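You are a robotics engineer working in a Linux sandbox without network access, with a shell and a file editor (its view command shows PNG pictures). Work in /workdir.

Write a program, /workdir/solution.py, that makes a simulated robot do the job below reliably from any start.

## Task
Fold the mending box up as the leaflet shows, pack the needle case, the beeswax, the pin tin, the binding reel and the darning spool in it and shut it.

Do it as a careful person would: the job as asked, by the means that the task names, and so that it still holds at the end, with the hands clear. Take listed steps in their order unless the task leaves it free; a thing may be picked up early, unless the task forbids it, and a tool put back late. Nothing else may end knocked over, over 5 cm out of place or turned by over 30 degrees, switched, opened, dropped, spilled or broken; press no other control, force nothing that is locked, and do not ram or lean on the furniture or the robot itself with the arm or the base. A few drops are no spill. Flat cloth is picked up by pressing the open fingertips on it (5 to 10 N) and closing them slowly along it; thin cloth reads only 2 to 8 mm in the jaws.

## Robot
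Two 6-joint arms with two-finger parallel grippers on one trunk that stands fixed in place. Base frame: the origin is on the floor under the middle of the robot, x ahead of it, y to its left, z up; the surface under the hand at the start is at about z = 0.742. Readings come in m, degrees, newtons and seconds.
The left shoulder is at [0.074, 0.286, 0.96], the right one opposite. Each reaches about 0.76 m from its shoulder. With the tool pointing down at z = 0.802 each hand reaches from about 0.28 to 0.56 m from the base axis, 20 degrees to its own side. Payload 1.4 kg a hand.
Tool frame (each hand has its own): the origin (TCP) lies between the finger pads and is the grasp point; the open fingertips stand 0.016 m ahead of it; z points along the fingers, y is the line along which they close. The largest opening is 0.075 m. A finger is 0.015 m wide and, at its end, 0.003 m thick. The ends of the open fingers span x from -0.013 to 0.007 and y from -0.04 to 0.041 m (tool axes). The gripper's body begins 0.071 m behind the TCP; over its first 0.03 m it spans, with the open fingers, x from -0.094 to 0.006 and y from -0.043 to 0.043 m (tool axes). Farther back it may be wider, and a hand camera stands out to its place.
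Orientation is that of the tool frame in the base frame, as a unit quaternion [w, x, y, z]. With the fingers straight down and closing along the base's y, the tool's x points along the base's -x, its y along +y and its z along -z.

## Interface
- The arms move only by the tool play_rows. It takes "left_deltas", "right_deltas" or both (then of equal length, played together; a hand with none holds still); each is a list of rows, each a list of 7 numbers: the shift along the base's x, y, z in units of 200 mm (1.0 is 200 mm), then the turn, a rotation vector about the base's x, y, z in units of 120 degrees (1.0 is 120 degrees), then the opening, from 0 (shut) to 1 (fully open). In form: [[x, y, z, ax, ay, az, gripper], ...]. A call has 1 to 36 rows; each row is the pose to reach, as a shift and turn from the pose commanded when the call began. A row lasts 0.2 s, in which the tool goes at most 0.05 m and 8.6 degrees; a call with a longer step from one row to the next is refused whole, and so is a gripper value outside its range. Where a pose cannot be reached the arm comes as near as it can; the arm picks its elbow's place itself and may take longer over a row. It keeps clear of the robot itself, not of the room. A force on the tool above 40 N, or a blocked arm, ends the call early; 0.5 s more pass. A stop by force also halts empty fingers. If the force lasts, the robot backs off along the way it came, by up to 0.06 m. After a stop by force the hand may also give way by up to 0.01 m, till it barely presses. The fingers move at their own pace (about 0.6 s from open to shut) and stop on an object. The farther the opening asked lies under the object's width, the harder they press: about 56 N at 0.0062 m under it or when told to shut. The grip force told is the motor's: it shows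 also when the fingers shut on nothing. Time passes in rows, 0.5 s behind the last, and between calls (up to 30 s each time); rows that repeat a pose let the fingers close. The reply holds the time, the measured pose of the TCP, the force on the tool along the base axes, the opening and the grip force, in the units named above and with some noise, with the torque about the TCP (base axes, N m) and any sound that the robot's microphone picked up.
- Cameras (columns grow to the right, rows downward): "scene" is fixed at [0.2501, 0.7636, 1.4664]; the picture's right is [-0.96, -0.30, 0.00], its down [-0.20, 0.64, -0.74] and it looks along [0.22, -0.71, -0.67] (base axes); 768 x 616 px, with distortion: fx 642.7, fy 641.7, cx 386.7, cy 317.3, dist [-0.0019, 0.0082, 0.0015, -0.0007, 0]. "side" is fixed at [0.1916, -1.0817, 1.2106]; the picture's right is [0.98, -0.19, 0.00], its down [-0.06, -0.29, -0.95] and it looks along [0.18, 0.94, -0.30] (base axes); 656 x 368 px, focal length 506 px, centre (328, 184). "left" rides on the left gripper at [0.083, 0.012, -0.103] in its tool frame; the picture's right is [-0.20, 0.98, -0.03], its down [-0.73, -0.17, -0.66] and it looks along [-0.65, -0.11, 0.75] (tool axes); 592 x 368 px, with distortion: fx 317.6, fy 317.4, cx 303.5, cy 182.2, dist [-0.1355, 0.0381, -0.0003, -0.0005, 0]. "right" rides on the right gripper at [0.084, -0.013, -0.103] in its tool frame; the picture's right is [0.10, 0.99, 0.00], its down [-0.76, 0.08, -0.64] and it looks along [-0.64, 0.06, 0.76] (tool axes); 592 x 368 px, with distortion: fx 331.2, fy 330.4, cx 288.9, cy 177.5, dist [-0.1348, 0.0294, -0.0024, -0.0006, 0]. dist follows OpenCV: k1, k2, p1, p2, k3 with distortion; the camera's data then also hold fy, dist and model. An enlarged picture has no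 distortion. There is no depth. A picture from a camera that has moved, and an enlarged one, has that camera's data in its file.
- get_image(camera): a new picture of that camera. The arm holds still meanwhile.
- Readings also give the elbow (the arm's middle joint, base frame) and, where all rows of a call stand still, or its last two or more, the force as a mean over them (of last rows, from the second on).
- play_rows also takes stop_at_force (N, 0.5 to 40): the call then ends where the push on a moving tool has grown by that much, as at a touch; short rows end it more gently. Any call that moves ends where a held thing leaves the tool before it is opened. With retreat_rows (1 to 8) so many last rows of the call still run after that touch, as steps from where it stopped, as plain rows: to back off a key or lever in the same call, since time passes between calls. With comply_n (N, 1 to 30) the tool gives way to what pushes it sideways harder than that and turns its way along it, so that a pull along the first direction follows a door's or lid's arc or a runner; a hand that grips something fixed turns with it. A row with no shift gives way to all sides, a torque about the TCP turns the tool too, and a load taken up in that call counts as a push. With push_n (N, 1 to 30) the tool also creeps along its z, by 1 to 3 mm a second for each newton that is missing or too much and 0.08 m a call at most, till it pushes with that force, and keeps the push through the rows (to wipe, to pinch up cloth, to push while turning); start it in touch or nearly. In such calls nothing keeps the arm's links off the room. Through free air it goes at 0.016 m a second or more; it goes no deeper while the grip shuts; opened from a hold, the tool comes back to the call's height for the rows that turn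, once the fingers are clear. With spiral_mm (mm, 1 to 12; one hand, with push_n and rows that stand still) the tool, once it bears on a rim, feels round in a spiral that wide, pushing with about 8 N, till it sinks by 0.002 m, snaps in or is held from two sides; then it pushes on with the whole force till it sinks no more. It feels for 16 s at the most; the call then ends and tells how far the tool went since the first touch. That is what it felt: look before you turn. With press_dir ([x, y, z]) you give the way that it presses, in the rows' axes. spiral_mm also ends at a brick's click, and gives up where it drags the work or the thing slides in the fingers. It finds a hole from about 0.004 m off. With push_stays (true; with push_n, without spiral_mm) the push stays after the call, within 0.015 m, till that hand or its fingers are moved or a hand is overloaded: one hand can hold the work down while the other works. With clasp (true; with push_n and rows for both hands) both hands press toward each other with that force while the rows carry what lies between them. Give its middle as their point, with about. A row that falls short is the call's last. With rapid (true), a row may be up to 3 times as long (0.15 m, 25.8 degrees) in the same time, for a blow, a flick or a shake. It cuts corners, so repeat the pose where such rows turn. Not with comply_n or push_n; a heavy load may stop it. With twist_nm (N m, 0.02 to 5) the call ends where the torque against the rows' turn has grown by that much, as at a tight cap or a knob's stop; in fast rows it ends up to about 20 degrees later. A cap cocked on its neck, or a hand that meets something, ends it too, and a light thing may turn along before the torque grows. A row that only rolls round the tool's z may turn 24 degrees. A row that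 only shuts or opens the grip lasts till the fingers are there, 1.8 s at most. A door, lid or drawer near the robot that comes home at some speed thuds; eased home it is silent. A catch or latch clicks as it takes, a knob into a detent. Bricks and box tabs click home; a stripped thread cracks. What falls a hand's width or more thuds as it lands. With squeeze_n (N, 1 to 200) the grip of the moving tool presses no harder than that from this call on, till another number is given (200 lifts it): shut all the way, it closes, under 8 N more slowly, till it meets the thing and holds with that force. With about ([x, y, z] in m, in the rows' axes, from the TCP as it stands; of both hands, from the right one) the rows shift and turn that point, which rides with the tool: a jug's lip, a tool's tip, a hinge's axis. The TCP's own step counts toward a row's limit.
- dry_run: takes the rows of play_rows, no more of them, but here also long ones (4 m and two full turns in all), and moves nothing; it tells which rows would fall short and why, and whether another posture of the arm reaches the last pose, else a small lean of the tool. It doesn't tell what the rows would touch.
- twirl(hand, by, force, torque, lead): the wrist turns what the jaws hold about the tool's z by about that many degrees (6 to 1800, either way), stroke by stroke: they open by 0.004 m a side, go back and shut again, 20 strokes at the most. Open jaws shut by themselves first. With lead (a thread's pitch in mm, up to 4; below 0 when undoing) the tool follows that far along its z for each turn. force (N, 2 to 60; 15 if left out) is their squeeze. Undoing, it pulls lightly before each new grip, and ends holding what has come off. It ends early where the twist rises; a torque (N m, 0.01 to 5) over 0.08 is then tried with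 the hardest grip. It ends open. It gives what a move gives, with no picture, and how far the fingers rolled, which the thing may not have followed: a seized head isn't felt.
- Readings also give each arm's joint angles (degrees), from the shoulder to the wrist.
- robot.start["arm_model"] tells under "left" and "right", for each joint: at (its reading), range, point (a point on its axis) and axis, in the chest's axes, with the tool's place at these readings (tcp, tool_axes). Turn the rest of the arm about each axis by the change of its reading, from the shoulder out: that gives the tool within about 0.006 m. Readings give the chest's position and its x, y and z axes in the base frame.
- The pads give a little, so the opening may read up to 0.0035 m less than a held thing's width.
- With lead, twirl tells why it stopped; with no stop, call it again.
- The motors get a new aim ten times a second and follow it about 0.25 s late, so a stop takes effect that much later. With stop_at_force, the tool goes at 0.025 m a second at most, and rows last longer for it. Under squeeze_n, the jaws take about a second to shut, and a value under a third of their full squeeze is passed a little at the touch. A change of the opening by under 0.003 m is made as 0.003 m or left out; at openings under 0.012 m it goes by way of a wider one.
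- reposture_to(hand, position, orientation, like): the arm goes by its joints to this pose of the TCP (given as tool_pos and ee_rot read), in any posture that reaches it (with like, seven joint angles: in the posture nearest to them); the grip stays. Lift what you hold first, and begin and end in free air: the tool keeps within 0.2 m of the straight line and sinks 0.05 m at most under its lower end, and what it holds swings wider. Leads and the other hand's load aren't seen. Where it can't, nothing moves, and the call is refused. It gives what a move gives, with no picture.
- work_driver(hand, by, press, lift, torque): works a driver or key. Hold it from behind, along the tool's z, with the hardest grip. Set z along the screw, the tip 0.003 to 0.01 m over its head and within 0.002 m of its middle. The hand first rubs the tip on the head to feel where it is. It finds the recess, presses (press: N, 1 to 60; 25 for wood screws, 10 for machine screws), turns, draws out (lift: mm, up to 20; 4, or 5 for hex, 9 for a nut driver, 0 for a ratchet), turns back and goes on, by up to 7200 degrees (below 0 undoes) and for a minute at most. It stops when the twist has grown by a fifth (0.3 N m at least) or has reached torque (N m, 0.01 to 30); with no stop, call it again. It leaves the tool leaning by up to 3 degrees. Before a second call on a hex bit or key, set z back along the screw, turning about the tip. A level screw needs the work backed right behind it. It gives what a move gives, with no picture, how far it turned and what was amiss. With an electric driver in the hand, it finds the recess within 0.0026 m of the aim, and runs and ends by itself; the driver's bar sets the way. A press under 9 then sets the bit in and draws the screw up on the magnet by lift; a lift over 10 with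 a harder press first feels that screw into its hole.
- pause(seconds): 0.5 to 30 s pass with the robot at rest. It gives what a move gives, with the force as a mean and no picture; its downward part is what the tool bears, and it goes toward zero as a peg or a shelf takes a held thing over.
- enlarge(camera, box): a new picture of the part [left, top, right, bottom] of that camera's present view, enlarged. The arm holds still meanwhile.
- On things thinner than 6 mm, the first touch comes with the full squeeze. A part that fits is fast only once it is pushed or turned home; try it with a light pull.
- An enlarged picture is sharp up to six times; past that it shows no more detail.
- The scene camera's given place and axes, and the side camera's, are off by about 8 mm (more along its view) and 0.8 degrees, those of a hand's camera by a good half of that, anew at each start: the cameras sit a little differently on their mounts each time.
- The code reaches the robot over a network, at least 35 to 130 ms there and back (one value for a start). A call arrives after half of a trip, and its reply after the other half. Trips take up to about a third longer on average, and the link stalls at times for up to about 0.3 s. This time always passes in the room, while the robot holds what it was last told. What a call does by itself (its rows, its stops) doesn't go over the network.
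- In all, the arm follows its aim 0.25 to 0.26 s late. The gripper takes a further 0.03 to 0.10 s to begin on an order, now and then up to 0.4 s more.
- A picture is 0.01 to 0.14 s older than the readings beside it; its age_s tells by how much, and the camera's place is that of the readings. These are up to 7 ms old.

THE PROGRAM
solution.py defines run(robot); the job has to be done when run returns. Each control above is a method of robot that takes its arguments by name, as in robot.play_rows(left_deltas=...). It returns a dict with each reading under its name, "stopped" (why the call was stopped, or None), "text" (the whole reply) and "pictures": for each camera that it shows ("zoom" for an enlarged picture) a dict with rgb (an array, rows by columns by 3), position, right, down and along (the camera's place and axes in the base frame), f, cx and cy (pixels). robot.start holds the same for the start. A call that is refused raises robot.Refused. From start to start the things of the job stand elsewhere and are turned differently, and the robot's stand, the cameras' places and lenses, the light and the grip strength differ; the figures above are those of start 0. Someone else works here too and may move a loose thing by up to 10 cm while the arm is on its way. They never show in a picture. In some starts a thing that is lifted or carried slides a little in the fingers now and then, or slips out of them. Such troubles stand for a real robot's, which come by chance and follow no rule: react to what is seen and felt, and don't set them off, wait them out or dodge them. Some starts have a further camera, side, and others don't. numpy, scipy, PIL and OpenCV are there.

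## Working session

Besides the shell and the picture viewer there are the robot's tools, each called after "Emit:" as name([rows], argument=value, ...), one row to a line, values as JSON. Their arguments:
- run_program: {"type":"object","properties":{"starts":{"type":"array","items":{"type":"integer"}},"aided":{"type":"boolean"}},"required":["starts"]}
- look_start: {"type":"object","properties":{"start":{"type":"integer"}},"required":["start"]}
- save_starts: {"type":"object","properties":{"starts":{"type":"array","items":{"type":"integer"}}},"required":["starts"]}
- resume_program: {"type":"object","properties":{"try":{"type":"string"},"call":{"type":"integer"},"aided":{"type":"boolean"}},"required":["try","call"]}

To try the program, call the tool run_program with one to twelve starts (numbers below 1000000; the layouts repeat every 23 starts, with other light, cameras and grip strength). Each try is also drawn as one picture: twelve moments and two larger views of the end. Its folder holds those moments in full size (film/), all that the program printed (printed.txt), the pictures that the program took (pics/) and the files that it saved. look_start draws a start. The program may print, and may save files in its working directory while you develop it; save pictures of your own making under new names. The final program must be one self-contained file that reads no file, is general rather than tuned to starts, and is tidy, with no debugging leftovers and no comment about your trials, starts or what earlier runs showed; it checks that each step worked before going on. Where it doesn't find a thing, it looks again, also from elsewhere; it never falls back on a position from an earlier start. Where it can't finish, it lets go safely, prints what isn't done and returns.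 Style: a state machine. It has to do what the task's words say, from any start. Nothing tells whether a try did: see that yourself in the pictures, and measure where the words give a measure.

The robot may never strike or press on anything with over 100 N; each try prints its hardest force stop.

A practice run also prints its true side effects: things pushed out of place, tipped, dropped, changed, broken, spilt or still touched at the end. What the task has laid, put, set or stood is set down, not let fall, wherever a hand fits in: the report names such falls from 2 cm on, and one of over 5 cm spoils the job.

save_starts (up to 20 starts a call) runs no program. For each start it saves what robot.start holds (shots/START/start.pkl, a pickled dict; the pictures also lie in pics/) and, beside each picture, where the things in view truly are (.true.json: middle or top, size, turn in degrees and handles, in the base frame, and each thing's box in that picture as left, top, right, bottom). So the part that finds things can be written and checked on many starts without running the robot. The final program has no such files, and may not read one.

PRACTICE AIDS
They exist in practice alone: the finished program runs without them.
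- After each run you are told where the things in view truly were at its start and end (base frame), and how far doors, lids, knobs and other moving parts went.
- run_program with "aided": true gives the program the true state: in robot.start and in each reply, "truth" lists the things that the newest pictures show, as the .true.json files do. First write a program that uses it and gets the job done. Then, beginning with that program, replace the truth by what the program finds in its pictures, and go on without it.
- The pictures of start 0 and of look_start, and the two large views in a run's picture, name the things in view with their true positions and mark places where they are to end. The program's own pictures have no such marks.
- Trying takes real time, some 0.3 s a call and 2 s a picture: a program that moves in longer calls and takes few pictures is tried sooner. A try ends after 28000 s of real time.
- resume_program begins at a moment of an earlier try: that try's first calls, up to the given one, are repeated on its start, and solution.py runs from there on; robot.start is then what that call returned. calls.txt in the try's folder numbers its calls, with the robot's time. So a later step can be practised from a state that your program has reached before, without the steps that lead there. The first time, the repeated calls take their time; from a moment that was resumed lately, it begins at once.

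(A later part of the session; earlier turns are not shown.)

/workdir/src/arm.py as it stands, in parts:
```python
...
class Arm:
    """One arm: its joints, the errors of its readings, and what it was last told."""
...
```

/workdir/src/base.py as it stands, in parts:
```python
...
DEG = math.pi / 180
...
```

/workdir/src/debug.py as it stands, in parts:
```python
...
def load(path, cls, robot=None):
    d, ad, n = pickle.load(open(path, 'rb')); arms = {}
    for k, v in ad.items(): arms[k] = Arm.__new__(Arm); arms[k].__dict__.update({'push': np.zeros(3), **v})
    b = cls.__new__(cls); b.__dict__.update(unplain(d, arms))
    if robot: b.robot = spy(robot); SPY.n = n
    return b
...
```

```bash
cd /workdir && cat src/bench.py src/debug.py src/x.py src/e.py
```

```text
# ---------------------------------------------------------------------------------------------
# The bench: what is known about the surroundings, safe travel through them, and the cameras
# ---------------------------------------------------------------------------------------------

PARKED = vec(-35, -5, 105, 70, 90, 0) * DEG


def box_distance(P, low, high):
    return np.linalg.norm(np.maximum(np.maximum(np.subtract(low, P), P - high), 0), axis=1)


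def ball_gap(A, B):
    return (cdist(A[:, :3], B[:, :3]) - A[:, 3:] - B[:, 3]).min()


def carton_gap(box, balls, panels=NAMES):
    """The least room between the balls and these panels."""
    return min((box_distance(apply(inv(box.frame[name]), balls[:, :3]), [*PANELS[name]['outline'].min(0), -THICK / 2],
                             [*PANELS[name]['outline'].max(0), THICK / 2]) - balls[:, 3]).min() for name in panels)


class Bench(Rig):
    def __init__(self, robot):
        super().__init__(robot)
        self.random = np.random.default_rng(1)
        self.scene = View(robot.start['pictures']['scene'])
        self.lenses = {arm.side: robot.start['pictures'][arm.side] for arm in self.arms}
        self.table = 0.742
        self.box = None
        self.things = np.zeros((0, 4))

    def room(self, arm, q, gap, others=None):
        """The least room between an arm and the robot's trunk, its other arm and the things that stand about."""
        B = arm.balls(q, gap)
        other = self.other(arm)
        others = other.balls(other.goal, other.gap) if others is None else others
        free = B[np.linalg.norm(B[:, :3] - arm.point[0], axis=1) > 0.13]
        shelf = box_distance(free[:, :3], (-0.3, -0.45, 0), (0.125, 0.45, 0.9)) - free[:, 3]
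        pole = np.hypot(free[:, 0] + 0.02, free[:, 1]) - 0.06 - free[:, 3]
        shoulder = np.vstack([B[-16:-12], np.r_[arm.point[0, :2], 0.92, 0.06]])
        return min(shelf.min(), pole.min(), ball_gap(B[:-16], shoulder), ball_gap(B, np.vstack([others, self.things])))

    def travel(self, arm, q, gap=None, margin=0.025):
        """Take an arm to joint readings q, round everything in its way."""
        gap = arm.gap if gap is None else gap
        other = self.other(arm)
        others = other.balls(other.goal, other.gap)

        def room(p):
            B = np.vstack([arm.balls(p, g) for g in {gap, arm.gap}])
            return np.array([self.room(arm, p, max(gap, arm.gap), others), (B[:, 2] - B[:, 3]).min() - self.table,
                             carton_gap(self.box, B) if self.box else 1])

        ends = [(p, np.minimum(room(p) - 2 * MM, margin)) for p in (arm.goal, q)]

        def passable(a, b):
            count = int(np.abs(b - a) @ vec(0.55, 0.55, 0.4, 0.22, 0.2, 0.13) / 0.025) + 2
            for p in self.random.permutation(np.linspace(a, b, count)):
                if (room(p) < np.min([np.minimum(margin, r + 0.06 * np.abs(p - e).max()) for e, r in ends], 0)).any():
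                    return False
            return True

        def raised(p, height):
            return arm.solve(shifted(arm.true_chain(p)[0], UP * height), p)[0]

        def routes():
            yield [q]
            for height in (0.04, 0.09, 0.15):
                yield [raised(arm.goal, height), raised(q, height), q]
            for tries in range(250):
                ups = [raised(p, self.random.uniform(0, 0.12)) for p in (arm.goal, q)]
                via = np.mean(ups, 0) + self.random.uniform() * (PARKED - np.mean(ups, 0)) * (0, 1, 1, 0, 0, 0)
                via = np.clip(via + self.random.normal(size=6) * (5 + tries / 6) * DEG, arm.low, arm.high)
                yield [ups[0], via, ups[1], q] if tries % 2 else [via, q]

        for route in routes():
            if all(passable(a, b) for a, b in zip([arm.goal] + route, route)):
                return self.play({arm: [(p, gap, np.zeros(3)) for p in route]}, 0.22, 40)
        raise Stuck('no free way for the %s arm' % arm.side)

    def park(self, *arms):
        for arm in arms:
            if np.abs(arm.goal - PARKED).max() > DEG:
                self.travel(arm, PARKED)

    def all_balls(self):
        return np.vstack([arm.balls(arm.q, arm.width) for arm in self.arms])

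    def hand_shot(self, arm):
        pic = self.robot.get_image(camera=arm.side)['pictures'][arm.side]
        return Shot(pic, arm.camera(arm.q), self.all_balls(), (0.15 * DEG, 0.5 * MM))

    def scene_shot(self, points=None):
        """The scene camera's picture, enlarged round the points if there are any."""
        if points is None:
            pic = self.robot.get_image(camera='scene')['pictures']['scene']
        else:
            U, size = self.scene.project(points), vec(self.scene.w, self.scene.h)
            half = size * np.clip(((np.ptp(U, axis=0) + 30) / size).max(), 0.2, 1) / 2
            middle = np.clip((U.max(0) + U.min(0)) / 2, half, size - half)
            pic = self.robot.enlarge(camera='scene', box=[int(v) for v in (*(middle - half), *(middle + half))])['pictures']['zoom']
        return Shot(pic, self.scene.T, self.all_balls(), (0.02 * DEG, 0.3 * MM))

    def find_blank(self):
        """Find the flat blank with the scene camera, and with it the table's height and that camera's true pose."""
        for _ in range(2):
            shot = self.scene_shot()
            shot.slack = np.repeat((0.8 * DEG, 8 * MM), 3)
            box, (T,), found = fit(search_blank(shot, self.table), [shot], place=(0, 0, 0.1, 0.03, 0.03, 0.008), radii=(8, 6, 4, 3, 2))
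            count, part = share(found)
            if count > 120 and part > 0.7:
                self.scene.T = T
                shot = self.scene_shot(box.carry(CUT_OF, CUT_AT))
                shot.slack = np.repeat((0.8 * DEG, 20 * MM), 3)
                self.scene.T = fit(box, [shot])[1][0]
                self.box, self.table = box, box.T[2, 3] - THICK / 2
                return
            for arm in self.arms:
                self.travel(arm, vec(-5, -35, 120, 70, 90, 0) * DEG)
        raise Stuck('the flat box is nowhere to be seen')

    def refind_blank(self):
        """Follow the flat blank with the scene camera; returns how far it has moved."""
        before = self.box
        shot = self.scene_shot(before.carry(CUT_OF, CUT_AT))
        box, _, found = fit(before, [shot], place=(0, 0, 0.1, 0.03, 0.03, 0), radii=(14, 8, 5, 3, 2))
        if share(found)[1] < 0.8:
            shot = self.scene_shot()
            box, _, found = fit(search_blank(shot, before.T[2, 3]), [shot], place=(0, 0, 0.1, 0.03, 0.03, 0))
        if share(found)[0] < 60 or share(found)[1] < 0.65:
            return None
        self.box = box
        return np.linalg.norm(box.carry(CUT_OF, CUT_AT) - before.carry(CUT_OF, CUT_AT), axis=1).max()

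    def telling_postures(self, arm, count):
        """Postures whose pictures of the blank together tell most about the arm's errors."""
        lens, nudges, offers = Shot(self.lenses[arm.side]), np.diag(ERROR_SPREAD) * 0.01, []
        lens.dark[:] = 0
        back = inv(self.box.T)
        for _ in range(60000):
            q = self.random.uniform(vec(-35, 0, 40, -15, 50, -110), vec(85, 80, 140, 82, 130, 110)) * DEG
            T = arm.chain(q)[0]
            x, y, z = apply(back, T[:3, 3])
            short = np.linalg.norm((T[:3, 3] - arm.point[0])[:2]) - np.linalg.norm((self.box.T[:3, 3] - arm.point[0])[:2])
            if not 0.075 < z < 0.2 or T[2, 2] > -0.6 or math.hypot(x, y) > 0.27 or short > 0.09:
                continue
            lens.balls = arm.balls(q, OPEN)
            index, flat, U, n, _ = lens.edges(self.box, arm.camera(q), NAMES)
            if len(U) < 130 or self.room(arm, q, OPEN) < 0.03:
                continue
            P, tip = self.box.carry(index, flat), apply(arm.true_chain(q)[0], TIP)
            J = np.nan_to_num([((lens.project(P, arm.camera(q, arm.errors + d)) - U) * n).sum(1) * 100 for d in nudges])
            K = np.array([apply(arm.true_chain(q, arm.errors + d)[0], TIP) - tip for d in nudges])
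            offers.append((q, J @ J.T / 30, K @ K.T))
            if len(offers) == 120:
                break
        if len(offers) < count:
            raise Stuck('the %s camera gets no good view of the box' % arm.side)
        known, weight, chosen = np.eye(len(nudges)), sum(o[2] for o in offers), []
        for _ in range(count):
            q, gain, _ = offers.pop(int(np.argmin([np.trace(np.linalg.solve(known + o[1], weight)) for o in offers])))
            known = known + gain
            chosen.append(q)
        return sorted(chosen, key=lambda q: q[5])

    def sight(self, arm, q):
        """Go to a posture and find the blank's edges in the hand camera's picture."""
        self.travel(arm, q, OPEN)
        shot = self.hand_shot(arm)
        shot.slack = np.repeat((3 * DEG, 15 * MM), 3)
        shot.T = shot.swing_onto(self.box, 8)
        _, _, (found,) = fit(self.box, [shot], radii=(12, 8, 5, 3, 2))
        count, part = share([found])
        if count > 60 and part > 0.75:
            return arm.q.copy(), shot, self.box, {key: value[found['good']][::2] for key, value in found.items()}

    def calibrate(self, arm):
        """Find the errors of an arm's readings and of its camera's mount, with the blank as the target."""
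        def misses(x, sightings):
            return [shot.misses(box, arm.camera(q, ERROR_USUAL + x * ERROR_SPREAD), found) for q, shot, box, found in sightings]

        def solve(sightings):
            x = least_squares(lambda x: np.r_[np.concatenate(misses(x, sightings)) / 3, x], np.zeros(len(ERROR_USUAL))).x
            return x, np.array([np.sqrt((r ** 2).mean()) for r in misses(x, sightings)])

        sightings = []
        for count in (11, 8, 8):
            for q in self.telling_postures(arm, count):
                seen = self.sight(arm, q)
                if seen is None or solve(sightings + [seen])[1].max() > 1.5:
                    self.refind_blank()
                    seen = self.sight(arm, q)
                if seen:
                    x, rms = solve(sightings + [seen])
                    if rms.max() < 2:
                        sightings.append(seen)
                        arm.errors = ERROR_USUAL + x * ERROR_SPREAD
            self.park(arm)
            if (self.refind_blank() or 0) > 2 * MM:
                sightings, arm.errors = [], ERROR_USUAL.copy()
            if len(sightings) >= 9:
                log('cal', arm.side, len(sightings), rms, arm.errors[:8] / DEG, arm.errors[8:11] / MM, arm.errors[11:14] / DEG, arm.errors[14:17] / MM)  #D
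                self.sightings = getattr(self, 'sightings', {}); self.sightings[arm.side] = sightings  #D
                return
        raise Stuck('the %s arm could not be calibrated' % arm.side)

import pickle, time as _time
np.set_printoptions(linewidth=200, suppress=True, precision=2)
class Spy:
    """dev wrapper: counts calls, keeps truth"""
    def __init__(s, robot):
        s.r = robot; s.start = robot.start; s.Refused = robot.Refused; s.n = 0; s.truth = {}; s.last = None; s.clock = 0
    def __getattr__(s, name):
        def f(**kw):
            s.n += 1
            r = getattr(s.r, name)(**kw); s.last = r; s.clock = r.get('clock', s.clock)
            if 'truth' in r: s.truth = {t['name'].replace('mending box ', ''): t for t in r['truth']}
            odd = [l for l in r['text'].splitlines() if not l.startswith(('left_', 'right_', 'clock', 'chest', 'taken')) and 'joints allow' not in l and 'times; it' not in l]
            if odd: log('  REPLY', odd)
            return r
        return f
SPY = None; REC = []
def log(*a):
    with open('log.txt', 'a') as f: print('[%d %.0fs]' % (SPY.n, SPY.clock) if SPY else '', *[round(float(x), 2) if isinstance(x, (float, np.floating)) else x for x in a], file=f)
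def spy(robot):
    global SPY
    SPY = Spy(robot); return SPY
TRUE = {'left side': 'sideL', 'right side': 'sideR', 'left front ear': 'earL', 'right front ear': 'earR', 'left back ear': 'rearL', 'right back ear': 'rearR', 'front wall': 'front', 'wall top': 'top', 'inner wall': 'inner', 'back wall': 'back', 'lid': 'lid', 'left lid wing': 'wingL', 'right lid wing': 'wingR', 'lid flap': 'flap'}
def true_angles(): return {TRUE[k]: t['now'] for k, t in SPY.truth.items() if k in TRUE}
def tell(*a):
    b = SPY.truth.get('mending box', {})
    log(*a, '| TRUE', b.get('centre'), b.get('yaw'), b.get('tilt'), ' '.join('%s=%g' % kv for kv in sorted(true_angles().items()) if kv[1]))
def plain(o):
    if isinstance(o, dict): return {k: plain(v) for k, v in o.items()}
    if isinstance(o, (list, tuple)): return type(o)(plain(v) for v in o)
    if isinstance(o, Arm): return {'__arm': o.side}
    if type(o).__name__ in ('Carton', 'View', 'Shot', 'Item', 'Ground'): return {'__c': type(o).__name__, 'd': plain({k: v for k, v in o.__dict__.items() if k not in ('colour', 'pale', 'dark')})}
    return o
def unplain(o, arms):
    if isinstance(o, dict):
        if '__arm' in o: return arms[o['__arm']]
        if '__c' in o:
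            c = globals()[o['__c']]; x = c.__new__(c); x.__dict__.update(unplain(o['d'], arms)); return x
        return {k: unplain(v, arms) for k, v in o.items()}
    if isinstance(o, (list, tuple)): return type(o)(unplain(v, arms) for v in o)
    return o
def save(b, name):
    d = plain({k: v for k, v in b.__dict__.items() if k != 'robot'})
    pickle.dump((d, {a.side: a.__dict__ for a in b.arms}, SPY.n), open('ck_%s.pkl' % name, 'wb')); log('SAVED', name); pickle.dump(REC, open('rec.pkl', 'wb'))
def load(path, cls, robot=None):
    d, ad, n = pickle.load(open(path, 'rb')); arms = {}
    for k, v in ad.items(): arms[k] = Arm.__new__(Arm); arms[k].__dict__.update({'push': np.zeros(3), **v})
    b = cls.__new__(cls); b.__dict__.update(unplain(d, arms))
    if robot: b.robot = spy(robot); SPY.n = n
    return b
def peek(b, P, half=0.07, cams=('scene',)):
    for cam in cams:
        v = b.scene if cam == 'scene' else b.sideview
        u = v.project(P); h = half * v.f[0] / np.linalg.norm(P - v.T[:3, 3]); w = h * v.w / v.h
        try: b.robot.enlarge(camera=cam, box=[int(max(0, u[0] - w)), int(max(0, u[1] - h)), int(min(v.w, u[0] + w)), int(min(v.h, u[1] + h))])
        except Exception as e: log('peek', e)
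def local(b, P): return apply(inv(b.box.T), P) / MM
def state(b, arm, tag=''):
    log(tag, arm.side, 'aim', local(b, apply(arm.aim, TIP)), 'tip', local(b, arm.tip), 'F', arm.force @ b.box.T[:3, :3], 'w', arm.width / MM)

def edge_lift(b, L, name, edge, inward, gap, tilt, push, angles, xside, follow=1.0):
    box = b.box
    n = box.along(*inward)
    RL = aimed(-UP + math.tan(tilt * DEG) * n, xside)
    m = -np.sign(RL[:, 1] @ n)
    pad = vec(0, m * gap / 2, 0.016)
    z0 = -1.5 + 3 * math.sin(tilt * DEG)
    at = lambda d, z: pose(RL, box.at(*edge, z) + n * d * MM - RL @ pad)
    where = lambda tag: log(tag, 'aim', local(b, apply(L.aim, pad)), 'is', local(b, apply(L.T, pad)), 'F', L.force @ box.T[:3, :3], true_angles().get(name), true_angles().get('sideL'))
    log('==', name, 'gap, tilt, push', gap, tilt, push)
    b.travel(L, L.reach(at(-5, 30)), gap)
    b.move(L, at(-5, 8)); b.settle(L)
    b.move(L, at(-5, z0), speed=0.03); b.move(L, at(0, z0), push=-4 * UP, speed=0.02); where('down')
    b.move(L, at(1, z0), push=push * n - 4 * UP, speed=0.02); where('in')
    for a in angles:
        M = box.bent(**{name: a}).frame[name] @ inv(box.frame[name])
        P = apply(M, apply(at(1, z0), pad)); Ra = rot(rotvec(M[:3, :3]) * follow) @ RL
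        b.move(L, pose(Ra, P - Ra @ pad), push=M[:3, :3] @ n * push)
        b.robot.get_image(camera=L.side); where('up %d' % a)
        if (apply(L.T, pad) - P) @ M[:3, :3] @ n > 0.02: break
    b.move(L, shifted(L.aim, -0.02 * n + 0.02 * UP), shifted(L.aim, -0.02 * n + 0.07 * UP))
    b.robot.get_image(camera=L.side); tell()


def pin(b, R, x, y, f=15):
    P = b.box.at(x, y, 6)
    out = unit((P - R.point[0]) * (1, 1, 0))
    RR = aimed(-UP + 0.6 * out, -out)
    if R.push.any(): b.move(R); b.move(R, shifted(R.aim, 0.03 * UP))
    b.travel(R, R.reach(tip_at(RR, P + UP * 0.03)), 0.0)
    b.move(R, tip_at(RR, P), speed=0.05); b.move(R, push=-f * UP); state(b, R)



def run(robot):
    b = load('/workdir/runs/021_start15/ck_b.pkl', Bench, robot)
    box, L, R = b.box, b.left, b.right
    def look(tag):
        peek(b, box.at(-90, y, 20), 0.1, ('side',)); t = true_angles(); log(tag, t.get('earL'), t.get('rearL'), t.get('sideL'), _time.time() % 1000)
    RL = aimed(-UP, box.along(0, -1)); y = -80
    b.move(L, shifted(L.aim, 0.05 * UP))
    def at(a, z=6): return tip_at(RL, box.bent(earL=a).at(-112, -116, z, 'earL'))
    b.move(L, shifted(at(125), 0.05 * UP), at(125))
    now = 125
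    for top in (70, 40, 0):
        b.move(L, *[at(a) for a in np.linspace(now, top, 10)], speed=0.05); look('unbend %d' % top)
        now = min(125, top + 90)
        b.move(L, *[at(a) for a in np.linspace(top, now, 10)], speed=0.05); look('back')
    b.move(L, shifted(L.aim, 0.05 * UP)); y = 80
    def at(a): return tip_at(RL, box.bent(rearL=a, sideL=75).at(-112, 108, -8, 'rearL'))
    b.move(L, shifted(at(-15), 0.06 * UP)); b.move(L, at(-15))
    now = -15
    for hold in (0, 10, 20, 30, 60, 120):
        b.move(L, *[at(a) for a in np.linspace(now, 110, 10)], speed=0.05)
        for i in range(0, hold, 30): b.robot.pause(seconds=min(30, hold))
        look('held %d' % hold)
        now = 30
        b.move(L, *[at(a) for a in np.linspace(110, now, 10)], speed=0.05); look('back')
    save(b, 'b')
```

View /workdir/start0/pics/000_scene.png

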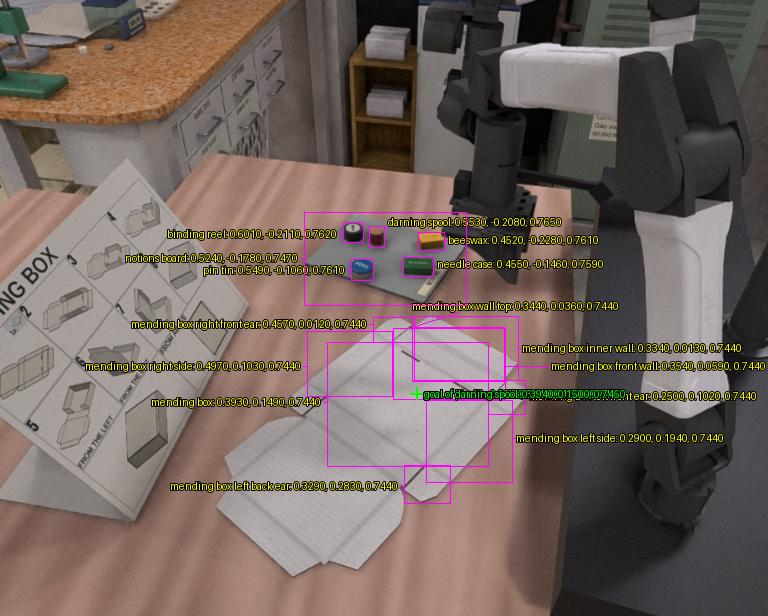

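```bash
cd /workdir
ls pics runs runs/022*; cat dev.py tr.py; python3 -c "
import json
t=json.load(open('shots/0/pics/000_scene.true.json'))
print(json.dumps(t)[:6000])"
```

```text
pics:
m.png
m2.png

runs:
003_start3
004_start12
005_start1
006_start0
006_start15
006_start18
007_start15
009_start15
009_start18
010_start15
011_start15
012_start15
013_start15
014_start15
015_start15
016_start15
017_start15
018_start15
019_start15
020_start15
021_start15
022_start15

runs/022_start15:
calls.txt
ck_b.pkl
film
film.png
log.txt
pics
printed.txt
rec.pkl
solution.py
import pickle,sys,glob,time,os
MODS=['base','carton','vision','track','arm','bench','debug']+[m for m in os.environ.get('M','').split() if m]
for m in MODS: exec(compile(open(f'/workdir/src/{m}.py').read(),f'/workdir/src/{m}.py','exec'))
np.set_printoptions(linewidth=200,suppress=True,precision=3)
import json,glob,pickle,numpy as np
def truth(s):
    d={}
    for f in glob.glob(f'shots/{s}/pics/*.true.json'):
        for t in json.load(open(f))['things']: d[t['name']]=t
    return d
if __name__=='__main__':
  for s in range(23):
    d=truth(s); b=d['mending box']; st=pickle.load(open(f'shots/{s}/start.pkl','rb'))
    print(s,b['centre'],b['size'],b['yaw'],d.get('mending box inside',{}).get('size'),'board',d.get('notions board',{}).get('centre'),d.get('notions board',{}).get('yaw'),'cam',st['pictures']['scene']['position'],'side' in st['pictures'] and st['pictures']['side']['position'])
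  names=set()
  for s in range(23): names|=set(truth(s))
  print(names)
  for n in sorted(names):
    if n.startswith('mending box ') and 'inside' not in n:
      print(n)
      k=0
      for s in range(23):
        d=truth(s); b=d['mending box']
        if n not in d: continue
        a=np.radians(b['yaw']); R=np.array([[np.cos(a),np.sin(a)],[-np.sin(a),np.cos(a)]])
        L=lambda p: np.round(R@(np.array(p[:2])-b['centre'][:2])*1000).tolist()
        t=d[n]
        print('   ',s,b['size'],L(t['centre']),'piv',L(t['pivot']),'h',[L(h) for h in t.get('handles',[])],t['shut_open'],t['now'])
        k+=1
        if k>=2: break
{"time_s": 0.0, "things": [{"name": "mending box", "centre": [0.393, 0.149, 0.744], "size": [0.183, 0.153, 0.003], "yaw": -24.0, "tilt": 0, "foot_top_z": [0.742, 0.745], "box": [327, 342, 488, 466]}, {"name": "needle case", "centre": [0.455, -0.146, 0.759], "size": [0.051, 0.031, 0.017], "yaw": -168.0, "tilt": 0, "foot_top_z": [0.751, 0.768], "box": [403, 257, 433, 276]}, {"name": "mending box inside", "top": [0.394, 0.15, 0.745], "size": [0.156, 0.116], "yaw": -24.0}, {"name": "beeswax", "centre": [0.452, -0.228, 0.761], "size": [0.046, 0.029, 0.02], "yaw": 29.0, "tilt": 0, "foot_top_z": [0.751, 0.771], "box": [418, 232, 444, 250]}, {"name": "pin tin", "centre": [0.549, -0.106, 0.761], "size": [0.04, 0.04, 0.02], "yaw": 166.0, "tilt": 0, "foot_top_z": [0.751, 0.771], "box": [351, 259, 373, 280]}, {"name": "binding reel", "centre": [0.601, -0.211, 0.762], "size": [0.039, 0.039, 0.021], "yaw": 114.0, "tilt": 0, "foot_top_z": [0.751, 0.772], "box": [343, 222, 363, 242]}, {"name": "darning spool", "centre": [0.553, -0.208, 0.765], "size": [0.028, 0.028, 0.028], "yaw": -119.0, "tilt": 0, "foot_top_z": [0.751, 0.779], "box": [369, 226, 384, 247]}, {"name":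 "mending box left front ear", "centre": [0.25, 0.102, 0.744], "handles": [[0.249, 0.079, 0.744]], "moves": "turns", "axis": [-0.92, 0.4, 0.0], "pivot": [0.26, 0.127, 0.744], "now": -0.0, "shut_open": [90.0, 0.0], "box": [488, 380, 525, 414]}, {"name": "mending box inner wall", "centre": [0.334, 0.013, 0.744], "handles": [[0.329, 0.001, 0.744]], "moves": "turns", "axis": [-0.92, 0.4, 0.0], "pivot": [0.343, 0.033, 0.744], "now": 0.0, "shut_open": [90.0, 0.0], "box": [414, 316, 518, 380]}, {"name": "mending box wall top", "centre": [0.344, 0.036, 0.744], "moves": "turns", "axis": [-0.92, 0.4, 0.0], "pivot": [0.345, 0.039, 0.744], "now": -0.0, "shut_open": [90.0, 0.0], "box": [412, 327, 504, 381]}, {"name": "mending box front wall", "centre": [0.354, 0.059, 0.744], "moves": "turns", "axis": [-0.92, 0.4, 0.0], "pivot": [0.363, 0.079, 0.744], "now": -0.0, "shut_open": [90.0, 0.0], "box": [393, 328, 505, 399]}, {"name": "mending box left side", "centre": [0.29, 0.194, 0.744], "moves": "turns", "axis": [0.4, 0.92, 0.0], "pivot": [0.309, 0.185, 0.744], "now": 0.0, "shut_open": [90.0, 0.0], "box": [426, 400, 512, 482]}, {"name": "mending box right front ear", "centre": [0.457, 0.012, 0.744], "handles": [[0.445, -0.006, 0.744]], "moves": "turns", "axis": [-0.92, 0.4, 0.0], "pivot": [0.468, 0.036, 0.744], "now": -0.0, "shut_open": [90.0, 0.0], "box": [373, 317, 412, 342]}, {"name": "notions board", "centre": [0.524, -0.178, 0.747], "size": [0.19, 0.244, 0.009], "yaw": -101.0, "tilt": 0, "foot_top_z": [0.742, 0.751], "box": [304, 212, 466, 305]}, {"name": "mending box right side", "centre": [0.497, 0.103, 0.744], "moves": "turns", "axis": [-0.4, -0.92, 0.0], "pivot": [0.477, 0.112, 0.744], "now": 0.0, "shut_open": [90.0, 0.0], "box": [307, 331, 392, 396]}, {"name": "mending box left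 back ear", "centre": [0.329, 0.283, 0.744], "handles": [[0.344, 0.296, 0.744]], "moves": "turns", "axis": [0.92, -0.4, 0.0], "pivot": [0.318, 0.261, 0.744], "now": 0.0, "shut_open": [90.0, 0.0], "box": [404, 465, 450, 503]}]}
```

```bash
cd /workdir && cat top.py mont.py; python3 - <<'E'
from dev import *
st=pickle.load(open('shots/0/start.pkl','rb'))
m=st['arm_model']['left']
for k in m: print(k,m[k])
a=Arm('left',st); print(a.point, a.axis, a.at/DEG, a.tool)
E
```

```text
from dev import *
ims=[]
for s in range(23):
    st=pickle.load(open(f'shots/{s}/start.pkl','rb')); v=View(st['pictures']['scene'])
    c=0.0042
    Y,X=np.meshgrid(np.arange(0.75,-0.4,-c),np.arange(0.95,0.0,-c))
    im=sample(v.rgb,v.project(np.stack([X,Y,X*0+0.74],-1))).copy()
    px=lambda x,y:(int((0.75-y)/c),int((0.95-x)/c))
    for y in (0.3,-0.3):
        cv2.circle(im,px(.06,y),4,(255,0,0),-1); cv2.circle(im,px(.06,y),int(.53/c),(255,0,0) if y>0 else (0,0,255),1)
    cv2.putText(im,str(s),(3,14),0,.5,(255,255,0),2)
    ims.append(im)
ims.append(ims[0]*0)
cv2.imwrite('pics/m.png',np.vstack([np.hstack(ims[i:i+6]) for i in range(0,24,6)])[...,::-1])
import sys
from PIL import Image, ImageDraw
# usage: mont.py out cols width files...
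out,cols,w=sys.argv[1],int(sys.argv[2]),int(sys.argv[3]); fs=sys.argv[4:]
ims=[Image.open(f).convert('RGB') for f in fs]
ims=[i.resize((w,int(i.height*w/i.width)),Image.LANCZOS) for i in ims]
rows=[ims[i:i+cols] for i in range(0,len(ims),cols)]
W=Image.new('RGB',(cols*w,sum(max(i.height for i in r) for r in rows)))
y=0;k=0
for r in rows:
    for j,i in enumerate(r):
        ImageDraw.Draw(i).text((3,3),fs[k].split('/')[-1],fill=(255,255,0)); k+=1
        W.paste(i,(j*w,y))
    y+=max(i.height for i in r)
W.save(out)
at [46.15, 20.95, 0.01, 84.97, 73.83, 90.14, 46.02]
range [[-148.0, 173.0], [-88.0, 118.0], [0.0, 0.0], [2.0, 175.0], [-88.0, 88.0], [2.0, 178.0], [-118.0, 118.0]]
point [[0.06, 0.3, -0.0409], [0.0738, 0.2856, 0.0], [0.0738, 0.2856, 0.0], [0.1392, 0.2175, 0.2466], [0.3139, 0.0357, 0.2371], [0.3415, 0.007, 0.1632], [0.3143, 0.0355, 0.1278]]
axis [[0.0, 0.0, -1.0], [0.7211, 0.6928, 0.0], [0.0, 0.0, 0.0], [0.7211, 0.6928, 0.0], [0.7211, 0.6928, 0.0], [0.6928, -0.7211, 0.0044], [-0.0048, 0.0015, 1.0]]
slides [False, False, False, False, False, False, False]
tcp [0.2709, 0.0354, -0.0034]
tool_axes [[-1.0, 0.0022, -0.0048], [0.0023, 1.0, -0.0015], [0.0048, -0.0015, -1.0]]
[[0.06  0.3   0.919]
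 [0.074 0.286 0.96 ]
 [0.139 0.217 1.206]
 [0.314 0.036 1.197]
 [0.342 0.007 1.123]
 [0.314 0.035 1.088]] [[ 0.     0.    -1.   ]
 [ 0.721  0.693  0.   ]
 [ 0.721  0.693  0.   ]
 [ 0.721  0.693  0.   ]
 [ 0.693 -0.721  0.004]
 [-0.005  0.001  1.   ]] [46.15 20.95 84.97 73.83 90.14 46.02] [[-1.     0.002  0.005  0.271]
 [ 0.002  1.    -0.002  0.035]
 [-0.005 -0.001 -1.     0.957]
 [ 0.     0.     0.     1.   ]]
```

```bash
cd /workdir && python3 top.py
```

```text
(no output)
```

View /workdir/pics/m.png

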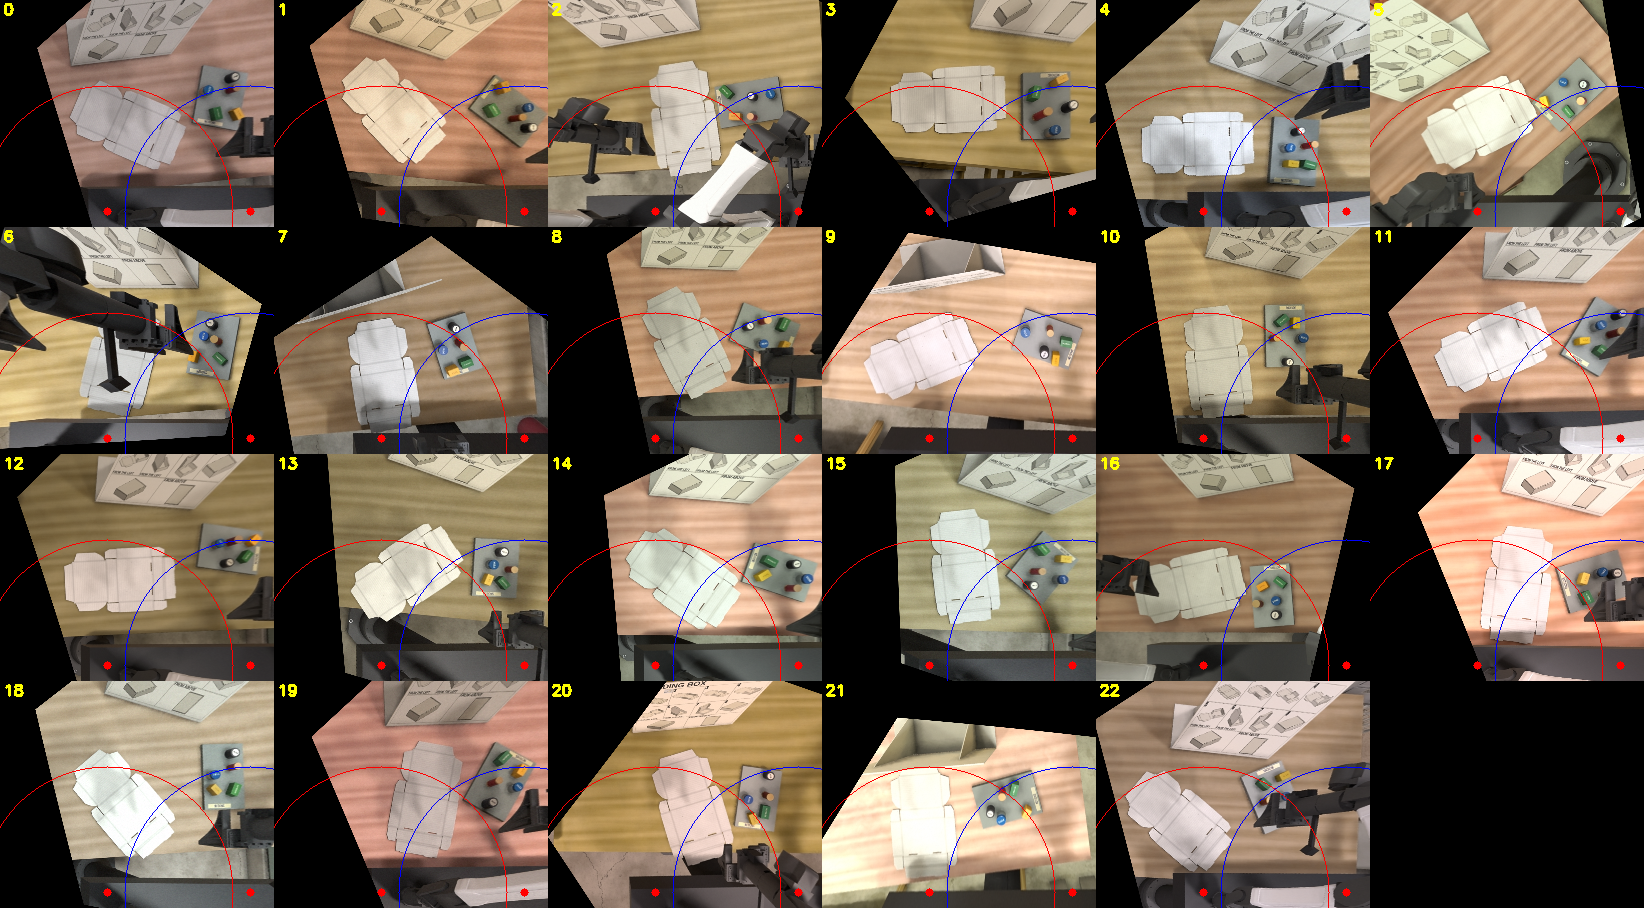

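```bash
cd /workdir && for r in 020 021; do sed -n '/^def run/,$p' runs/${r}_start15/solution.py; cut -c1-200 runs/${r}_start15/log.txt | head -30; done
```

```text
def run(robot):
    b = load('/workdir/runs/018_start15/ck_b.pkl', Bench, robot)
    box, L, R = b.box, b.left, b.right
    def look(tag):
        b.robot.get_image(camera='left'); state(b, L, tag); tell()
    def at(a, depth=20, ear=5):
        c = box.bent(sideL=a, earL=ear)
        return tip_at(aimed(c.along(1, 0, 0, 'earL'), c.along(0, -1, 0, 'earL')), c.at(-133 + depth, -106, 0, 'earL'))
    R0 = at(38)[:3, :3]
    m = -np.sign(R0[2, 1]); pad = vec(0, m * 0.01, 0.016)
    low = lambda x, z: pose(R0, box.at(x, -106, z) - R0 @ pad)
    b.travel(L, L.reach(low(-142, 30)), 0.02)
    b.move(L, low(-142, 3)); b.settle(L)
    b.move(L, low(-118, 2.5), speed=0.03); look('under')
    b.move(R); b.move(R, shifted(R.aim, 0.03 * UP)); b.park(R)
    b.move(L, at(38), gap=0, speed=0.02); look('grip'); peek(b, box.at(0, 0, 0), 0.2, ('side',))
    save(b, 'a')
    now = 38
    for top in (70, 90, 110, 130, 145):
        b.move(L, *[at(a) for a in np.linspace(now, top, 6)], speed=0.03); look('bend %d' % top); peek(b, box.at(0, 0, 0), 0.2, ('side',))
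        now = top - 35
        b.move(L, *[at(a) for a in np.linspace(top, now, 6)], speed=0.03); look('back')
        b.move(L, gap=0.03); look('free'); b.move(L, gap=0)
    b.move(L, gap=0.03)
    save(b, 'b')
[187 197s] under left aim [-111.87 -105.13   10.35] tip [-115.62 -108.17    9.87] F [-3.29  0.26 -0.1 ] w 20.2
[187 197s] | TRUE [0.43, 0.129, 0.738] -84.0 0 earL=21.4 sideL=0.8
[192 207s] grip left aim [-106.68 -105.88   15.49] tip [-105.2  -108.27   21.54] F [-0.38  2.05 -1.7 ] w 2.1
[192 207s] | TRUE [0.432, 0.118, 0.739] -85.0 0 earL=5.4 earR=0.7 front=0.7 sideL=34.5 sideR=1.3
[193 207s] SAVED a
[195 209s] bend 70 left aim [ -96.17 -105.87   21.18] tip [ -91.1  -105.88   29.15] F [-1.69 -1.62  2.8 ] w 2.1
[195 209s] | TRUE [0.433, 0.117, 0.738] -86.0 0 earL=6.7 earR=0.6 front=0.7 sideL=66.2 sideR=1.3
[198 211s] back left aim [-107.47 -105.86   14.67] tip [-106.74 -106.43   20.22] F [ 2.07 -1.34  2.6 ] w 2.1
[198 211s] | TRUE [0.433, 0.118, 0.739] -85.0 0 back=-0.1 earL=5.6 earR=0.6 front=0.7 sideL=33.7 sideR=1.3
[200 212s] free left aim [-107.47 -105.86   14.67] tip [-107.34 -105.43   19.81] F [ 0.54 -0.27  1.15] w 30.0
[200 212s] | TRUE [0.432, 0.118, 0.739] -85.0 0 back=-0.1 earL=13.6 earR=0.6 front=0.7 sideL=31.4 sideR=1.3
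[203 216s] bend 90 left aim [ -88.64 -105.87   21.5 ] tip [ -83.02 -102.5    29.98] F [-1.62 -4.65  5.8 ] w 2.1
[203 216s] | TRUE [0.434, 0.117, 0.738] -88.0 0 earL=8.7 earR=0.6 front=0.6 sideL=86.9 sideR=1.2
[206 218s] back left aim [-101.49 -105.87   19.25] tip [-100.09 -102.25   25.59] F [ 1.21 -0.84  2.5 ] w 2.1
[206 218s] | TRUE [0.438, 0.121, 0.739] -85.0 0 back=-0.6 earL=5.2 earR=1.3 front=1.1 sideL=53.2 sideR=1.2
[208 220s] free left aim [-101.49 -105.87   19.25] tip [-103.14 -106.73   21.14] F [-0.03 -0.38  0.87] w 30.0
[208 220s] | TRUE [0.438, 0.121, 0.739] -85.0 0 back=-0.1 earL=13.5 earR=1.3 front=1.1 sideL=42.6 sideR=1.2
[211 224s] bend 110 left aim [ -81.46 -105.87   19.22] tip [ -77.72 -103.57   24.77] F [-2.27 -4.17  2.7 ] w 2.1
[211 224s] | TRUE [0.441, 0.126, 0.739] -86.0 0 back=0.2 earL=6.8 earR=1.2 front=-0.8 inner=0.6 sideL=108.3 sideR=1.2
[214 226s] back left aim [ -94.3  -105.87   21.51] tip [ -93.18 -103.41   27.02] F [-0.12  2.53  1.2 ] w 2.1
[214 226s] | TRUE [0.441, 0.126, 0.74] -86.0 1 back=-0.7 earL=6.6 earR=1.2 front=0.9 inner=0.6 sideL=74.4 sideR=1.2
[216 227s] free left aim [ -94.3  -105.87   21.51] tip [ -95.56 -108.3    25.03] F [ 0.   -0.8   0.61] w 30.0
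[216 227s] | TRUE [0.441, 0.126, 0.739] -86.0 0 back=-0.3 earL=13.5 earR=1.2 front=0.9 inner=0.6 sideL=54.6 sideR=1.2
[219 231s] bend 130 left aim [ -75.49 -105.87   14.63] tip [ -75.15 -102.78   20.37] F [-0.13 -1.19  1.  ] w 2.1
[219 231s] | TRUE [0.445, 0.128, 0.74] -87.0 1 back=1.3 earL=8.4 earR=1.1 front=-5.7 inner=3 rearL=-1.3 sideL=129.4 sideR=1.2 top=1.4
[222 233s] back left aim [ -86.78 -105.87   21.17] tip [ -87.89 -106.02   25.36] F [ 1.7   2.63 -0.6 ] w 2.1
[222 233s] | TRUE [0.443, 0.13, 0.739] -87.0 0 back=-0.4 earL=7.5 earR=1.1 front=0.3 inner=1.1 rearL=-1.3 sideL=95 sideR=1.2 top=0.5
[224 235s] free left aim [ -86.78 -105.87   21.17] tip [ -87.41 -106.58   25.37] F [ 0.21 -0.    0.58] w 30.0
[224 235s] | TRUE [0.443, 0.13, 0.739] -86.0 0 back=-0.1 earL=13.6 earR=1.1 front=0.4 inner=1.1 rearL=-1.3 sideL=69.2 sideR=1.2 top=0.5
[227 238s] bend 145 left aim [ -72.25 -105.87    9.99] tip [ -74.57 -110.39   20.69] F [-4.09 -1.46  3.5 ] w 2.5
def run(robot):
    b = load('/workdir/runs/020_start15/ck_a.pkl', Bench, robot)
    box, L, R = b.box, b.left, b.right
    def look(tag):
        b.robot.get_image(camera='left'); state(b, L, tag); tell()
    def at(a, depth=20, ear=5):
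        c = box.bent(sideL=a, earL=ear)
        return shifted(tip_at(aimed(c.along(1, 0, 0, 'earL'), c.along(0, -1, 0, 'earL')), c.at(-133 + depth, -106, 0, 'earL')), 0.003 * UP)
    def bend(a, c): b.move(L, *[at(a) for a in np.linspace(a, c, 6)], speed=0.05)
    def free(tag): b.move(L, gap=0.03); look(tag); b.move(L, gap=0)
    bend(38, 110); look('110'); bend(110, 60); free('free')
    bend(60, 110); b.robot.pause(seconds=30); look('110 held'); bend(110, 60); free('free after hold')
    for i in range(3): bend(60, 110); bend(110, 60)
    free('free after cycles')
    bend(60, 135); look('135'); bend(135, 75); b.move(L, gap=0.03); look('free')
    b.move(L, shifted(L.aim, 0.06 * UP))
    peek(b, box.at(0, 0, 0), 0.25); tell()
    b.box = box.bent(**true_angles()); log(b.refind_blank() / MM)
    pin(b, R, 50, 0, 12); log(b.refind_blank() / MM); box = b.box
    save(b, 'a')
    RL = aimed(-UP, box.along(0, -1))
    def at(a): return tip_at(RL, box.bent(earL=a).at(-112, -116, -6, 'earL'))
    b.move(L, shifted(at(-5), 0.05 * UP), gap=0); b.move(L, at(-5))
    now = 0
    for top in (110, 135, 150, 165, 178):
        b.move(L, *[at(a) for a in np.linspace(now, top, 10)], speed=0.05); look('bend %d' % top)
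        now = top - 80
        b.move(L, *[at(a) for a in np.linspace(top, now, 10)], speed=0.05); look('back')
    save(b, 'b')
[195 210s] 110 left aim [ -81.45 -105.86   22.22] tip [ -75.49 -100.43   28.61] F [-1.04 -0.29  4.  ] w 2.1
[195 210s] | TRUE [0.436, 0.12, 0.739] -88.0 0 back=0.3 earL=8.3 earR=0.6 front=-1.2 inner=0.8 sideL=107.6 sideR=1.3 top=0.1
[198 214s] free left aim [ -99.77 -105.86   23.05] tip [ -99.64 -106.39   26.79] F [0.01 0.09 1.1 ] w 30.0
[198 214s] | TRUE [0.435, 0.123, 0.739] -85.0 0 back=-0.1 earL=13.6 earR=1.3 front=1.1 inner=0.8 sideL=53.6 sideR=1.3 top=0.1
[202 248s] 110 held left aim [ -81.46 -105.87   22.22] tip [ -78.7  -101.1    27.42] F [-2.36 -2.25  1.9 ] w 2.1
[202 248s] | TRUE [0.437, 0.124, 0.739] -88.0 0 back=0.4 earL=8.9 earR=1.2 front=-1.5 inner=0.7 sideL=108.5 sideR=1.2 top=0.1
[205 252s] free after hold left aim [ -99.77 -105.86   23.05] tip [-101.17 -109.98   24.21] F [0.4  0.62 0.24] w 30.0
[205 252s] | TRUE [0.436, 0.126, 0.739] -85.0 0 back=-0.1 earL=13.4 earR=1.4 front=1.1 inner=0.9 sideL=59.8 sideR=1.2 top=0.3
[214 268s] free after cycles left aim [ -99.77 -105.86   23.05] tip [-100.33 -108.51   24.95] F [ 0.28 -0.82  1.07] w 30.0
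[214 268s] | TRUE [0.439, 0.127, 0.739] -85.0 0 back=-0.1 earL=13.2 earR=1.2 front=0.4 inner=0.8 sideL=60.2 sideR=1.2 top=0.3
[217 272s] 135 left aim [ -74.27 -105.87   16.18] tip [ -73.4  -107.51   21.83] F [-1.71 -1.82  1.9 ] w 2.1
[217 272s] | TRUE [0.441, 0.133, 0.741] -84.0 1 back=0.9 earL=4.9 earR=1.2 front=-3.8 inner=1.4 rearL=-1.3 sideL=132.9 sideR=1.2 top=1.5
[220 276s] free left aim [ -94.3  -105.86   24.51] tip [ -95.92 -107.26   27.96] F [ 0.03 -0.77  0.09] w 30.0
[220 276s] | TRUE [0.445, 0.133, 0.739] -83.0 0 back=0.2 earL=12.5 earR=1.2 front=-1 inner=1.2 rearL=-1.3 sideL=70.2 sideR=1.2 top=1.1
[222 278s] | TRUE [0.445, 0.133, 0.739] -83.0 0 back=0.2 earL=12.5 earR=1.2 front=-1 inner=1.2 rearL=-1.3 sideL=70.2 sideR=1.2 top=1.1
[223 278s] 18.2
[226 286s]  right aim [50. -0.  6.] tip [50.38 -2.84  2.07] F [ 0.01 -1.51 12.8 ] w 0.0
[227 286s] 0.23
[227 286s] SAVED a
[231 291s] bend 110 left aim [-58.67 -64.2   33.61] tip [-64.22 -75.07  37.73] F [-2.41 -5.54  0.7 ] w 0.0
[231 291s] | TRUE [0.445, 0.133, 0.738] -83.0 0 earL=108.4 earR=1.2 front=0.1 inner=1.2 rearR=1 sideL=85.3 sideR=1.2 top=1.1
[233 293s] back left aim [ -83.2  -113.27   24.78] tip [ -85.08 -116.56   26.9 ] F [1.56 0.41 1.7 ] w 0.0
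[233 293s] | TRUE [0.445, 0.133, 0.738] -83.0 0 earL=55 earR=1.2 front=0.1 inner=1.2 rearR=1 sideL=73 sideR=1.2 top=1.1
[235 295s] bend 135 left aim [-65.98 -47.18  30.98] tip [-69.81 -54.16  35.17] F [-0.67 -2.13  1.  ] w 0.0
[235 295s] | TRUE [0.445, 0.133, 0.738] -83.0 0 earL=137.3 earR=1.2 front=0.1 inner=1.2 rearR=1 sideL=75.3 sideR=1.2 top=1.1
[237 298s] back left aim [ -68.7  -102.66   30.  ] tip [ -67.01 -104.05   34.36] F [2.02 3.27 1.4 ] w 0.0
[237 298s] | TRUE [0.445, 0.133, 0.738] -83.0 0 earL=74.4 earR=1.2 front=0.1 inner=1.2 rearR=1 sideL=72.5 sideR=1.2 top=1.1
[239 300s] bend 150 left aim [-73.42 -39.13  28.3 ] tip [-75.25 -44.62  32.45] F [-0.6  -2.34  0.5 ] w 0.0
[239 300s] | TRUE [0.445, 0.133, 0.738] -83.0 0 earL=149.1 earR=1.2 front=0.1 inner=1.2 rearR=1 sideL=72.5 sideR=1.2 top=1.1
[241 302s] back left aim [-62.53 -93.48  32.22] tip [-62.46 -96.25  35.19] F [-0.33  1.35  0.  ] w 0.0
```

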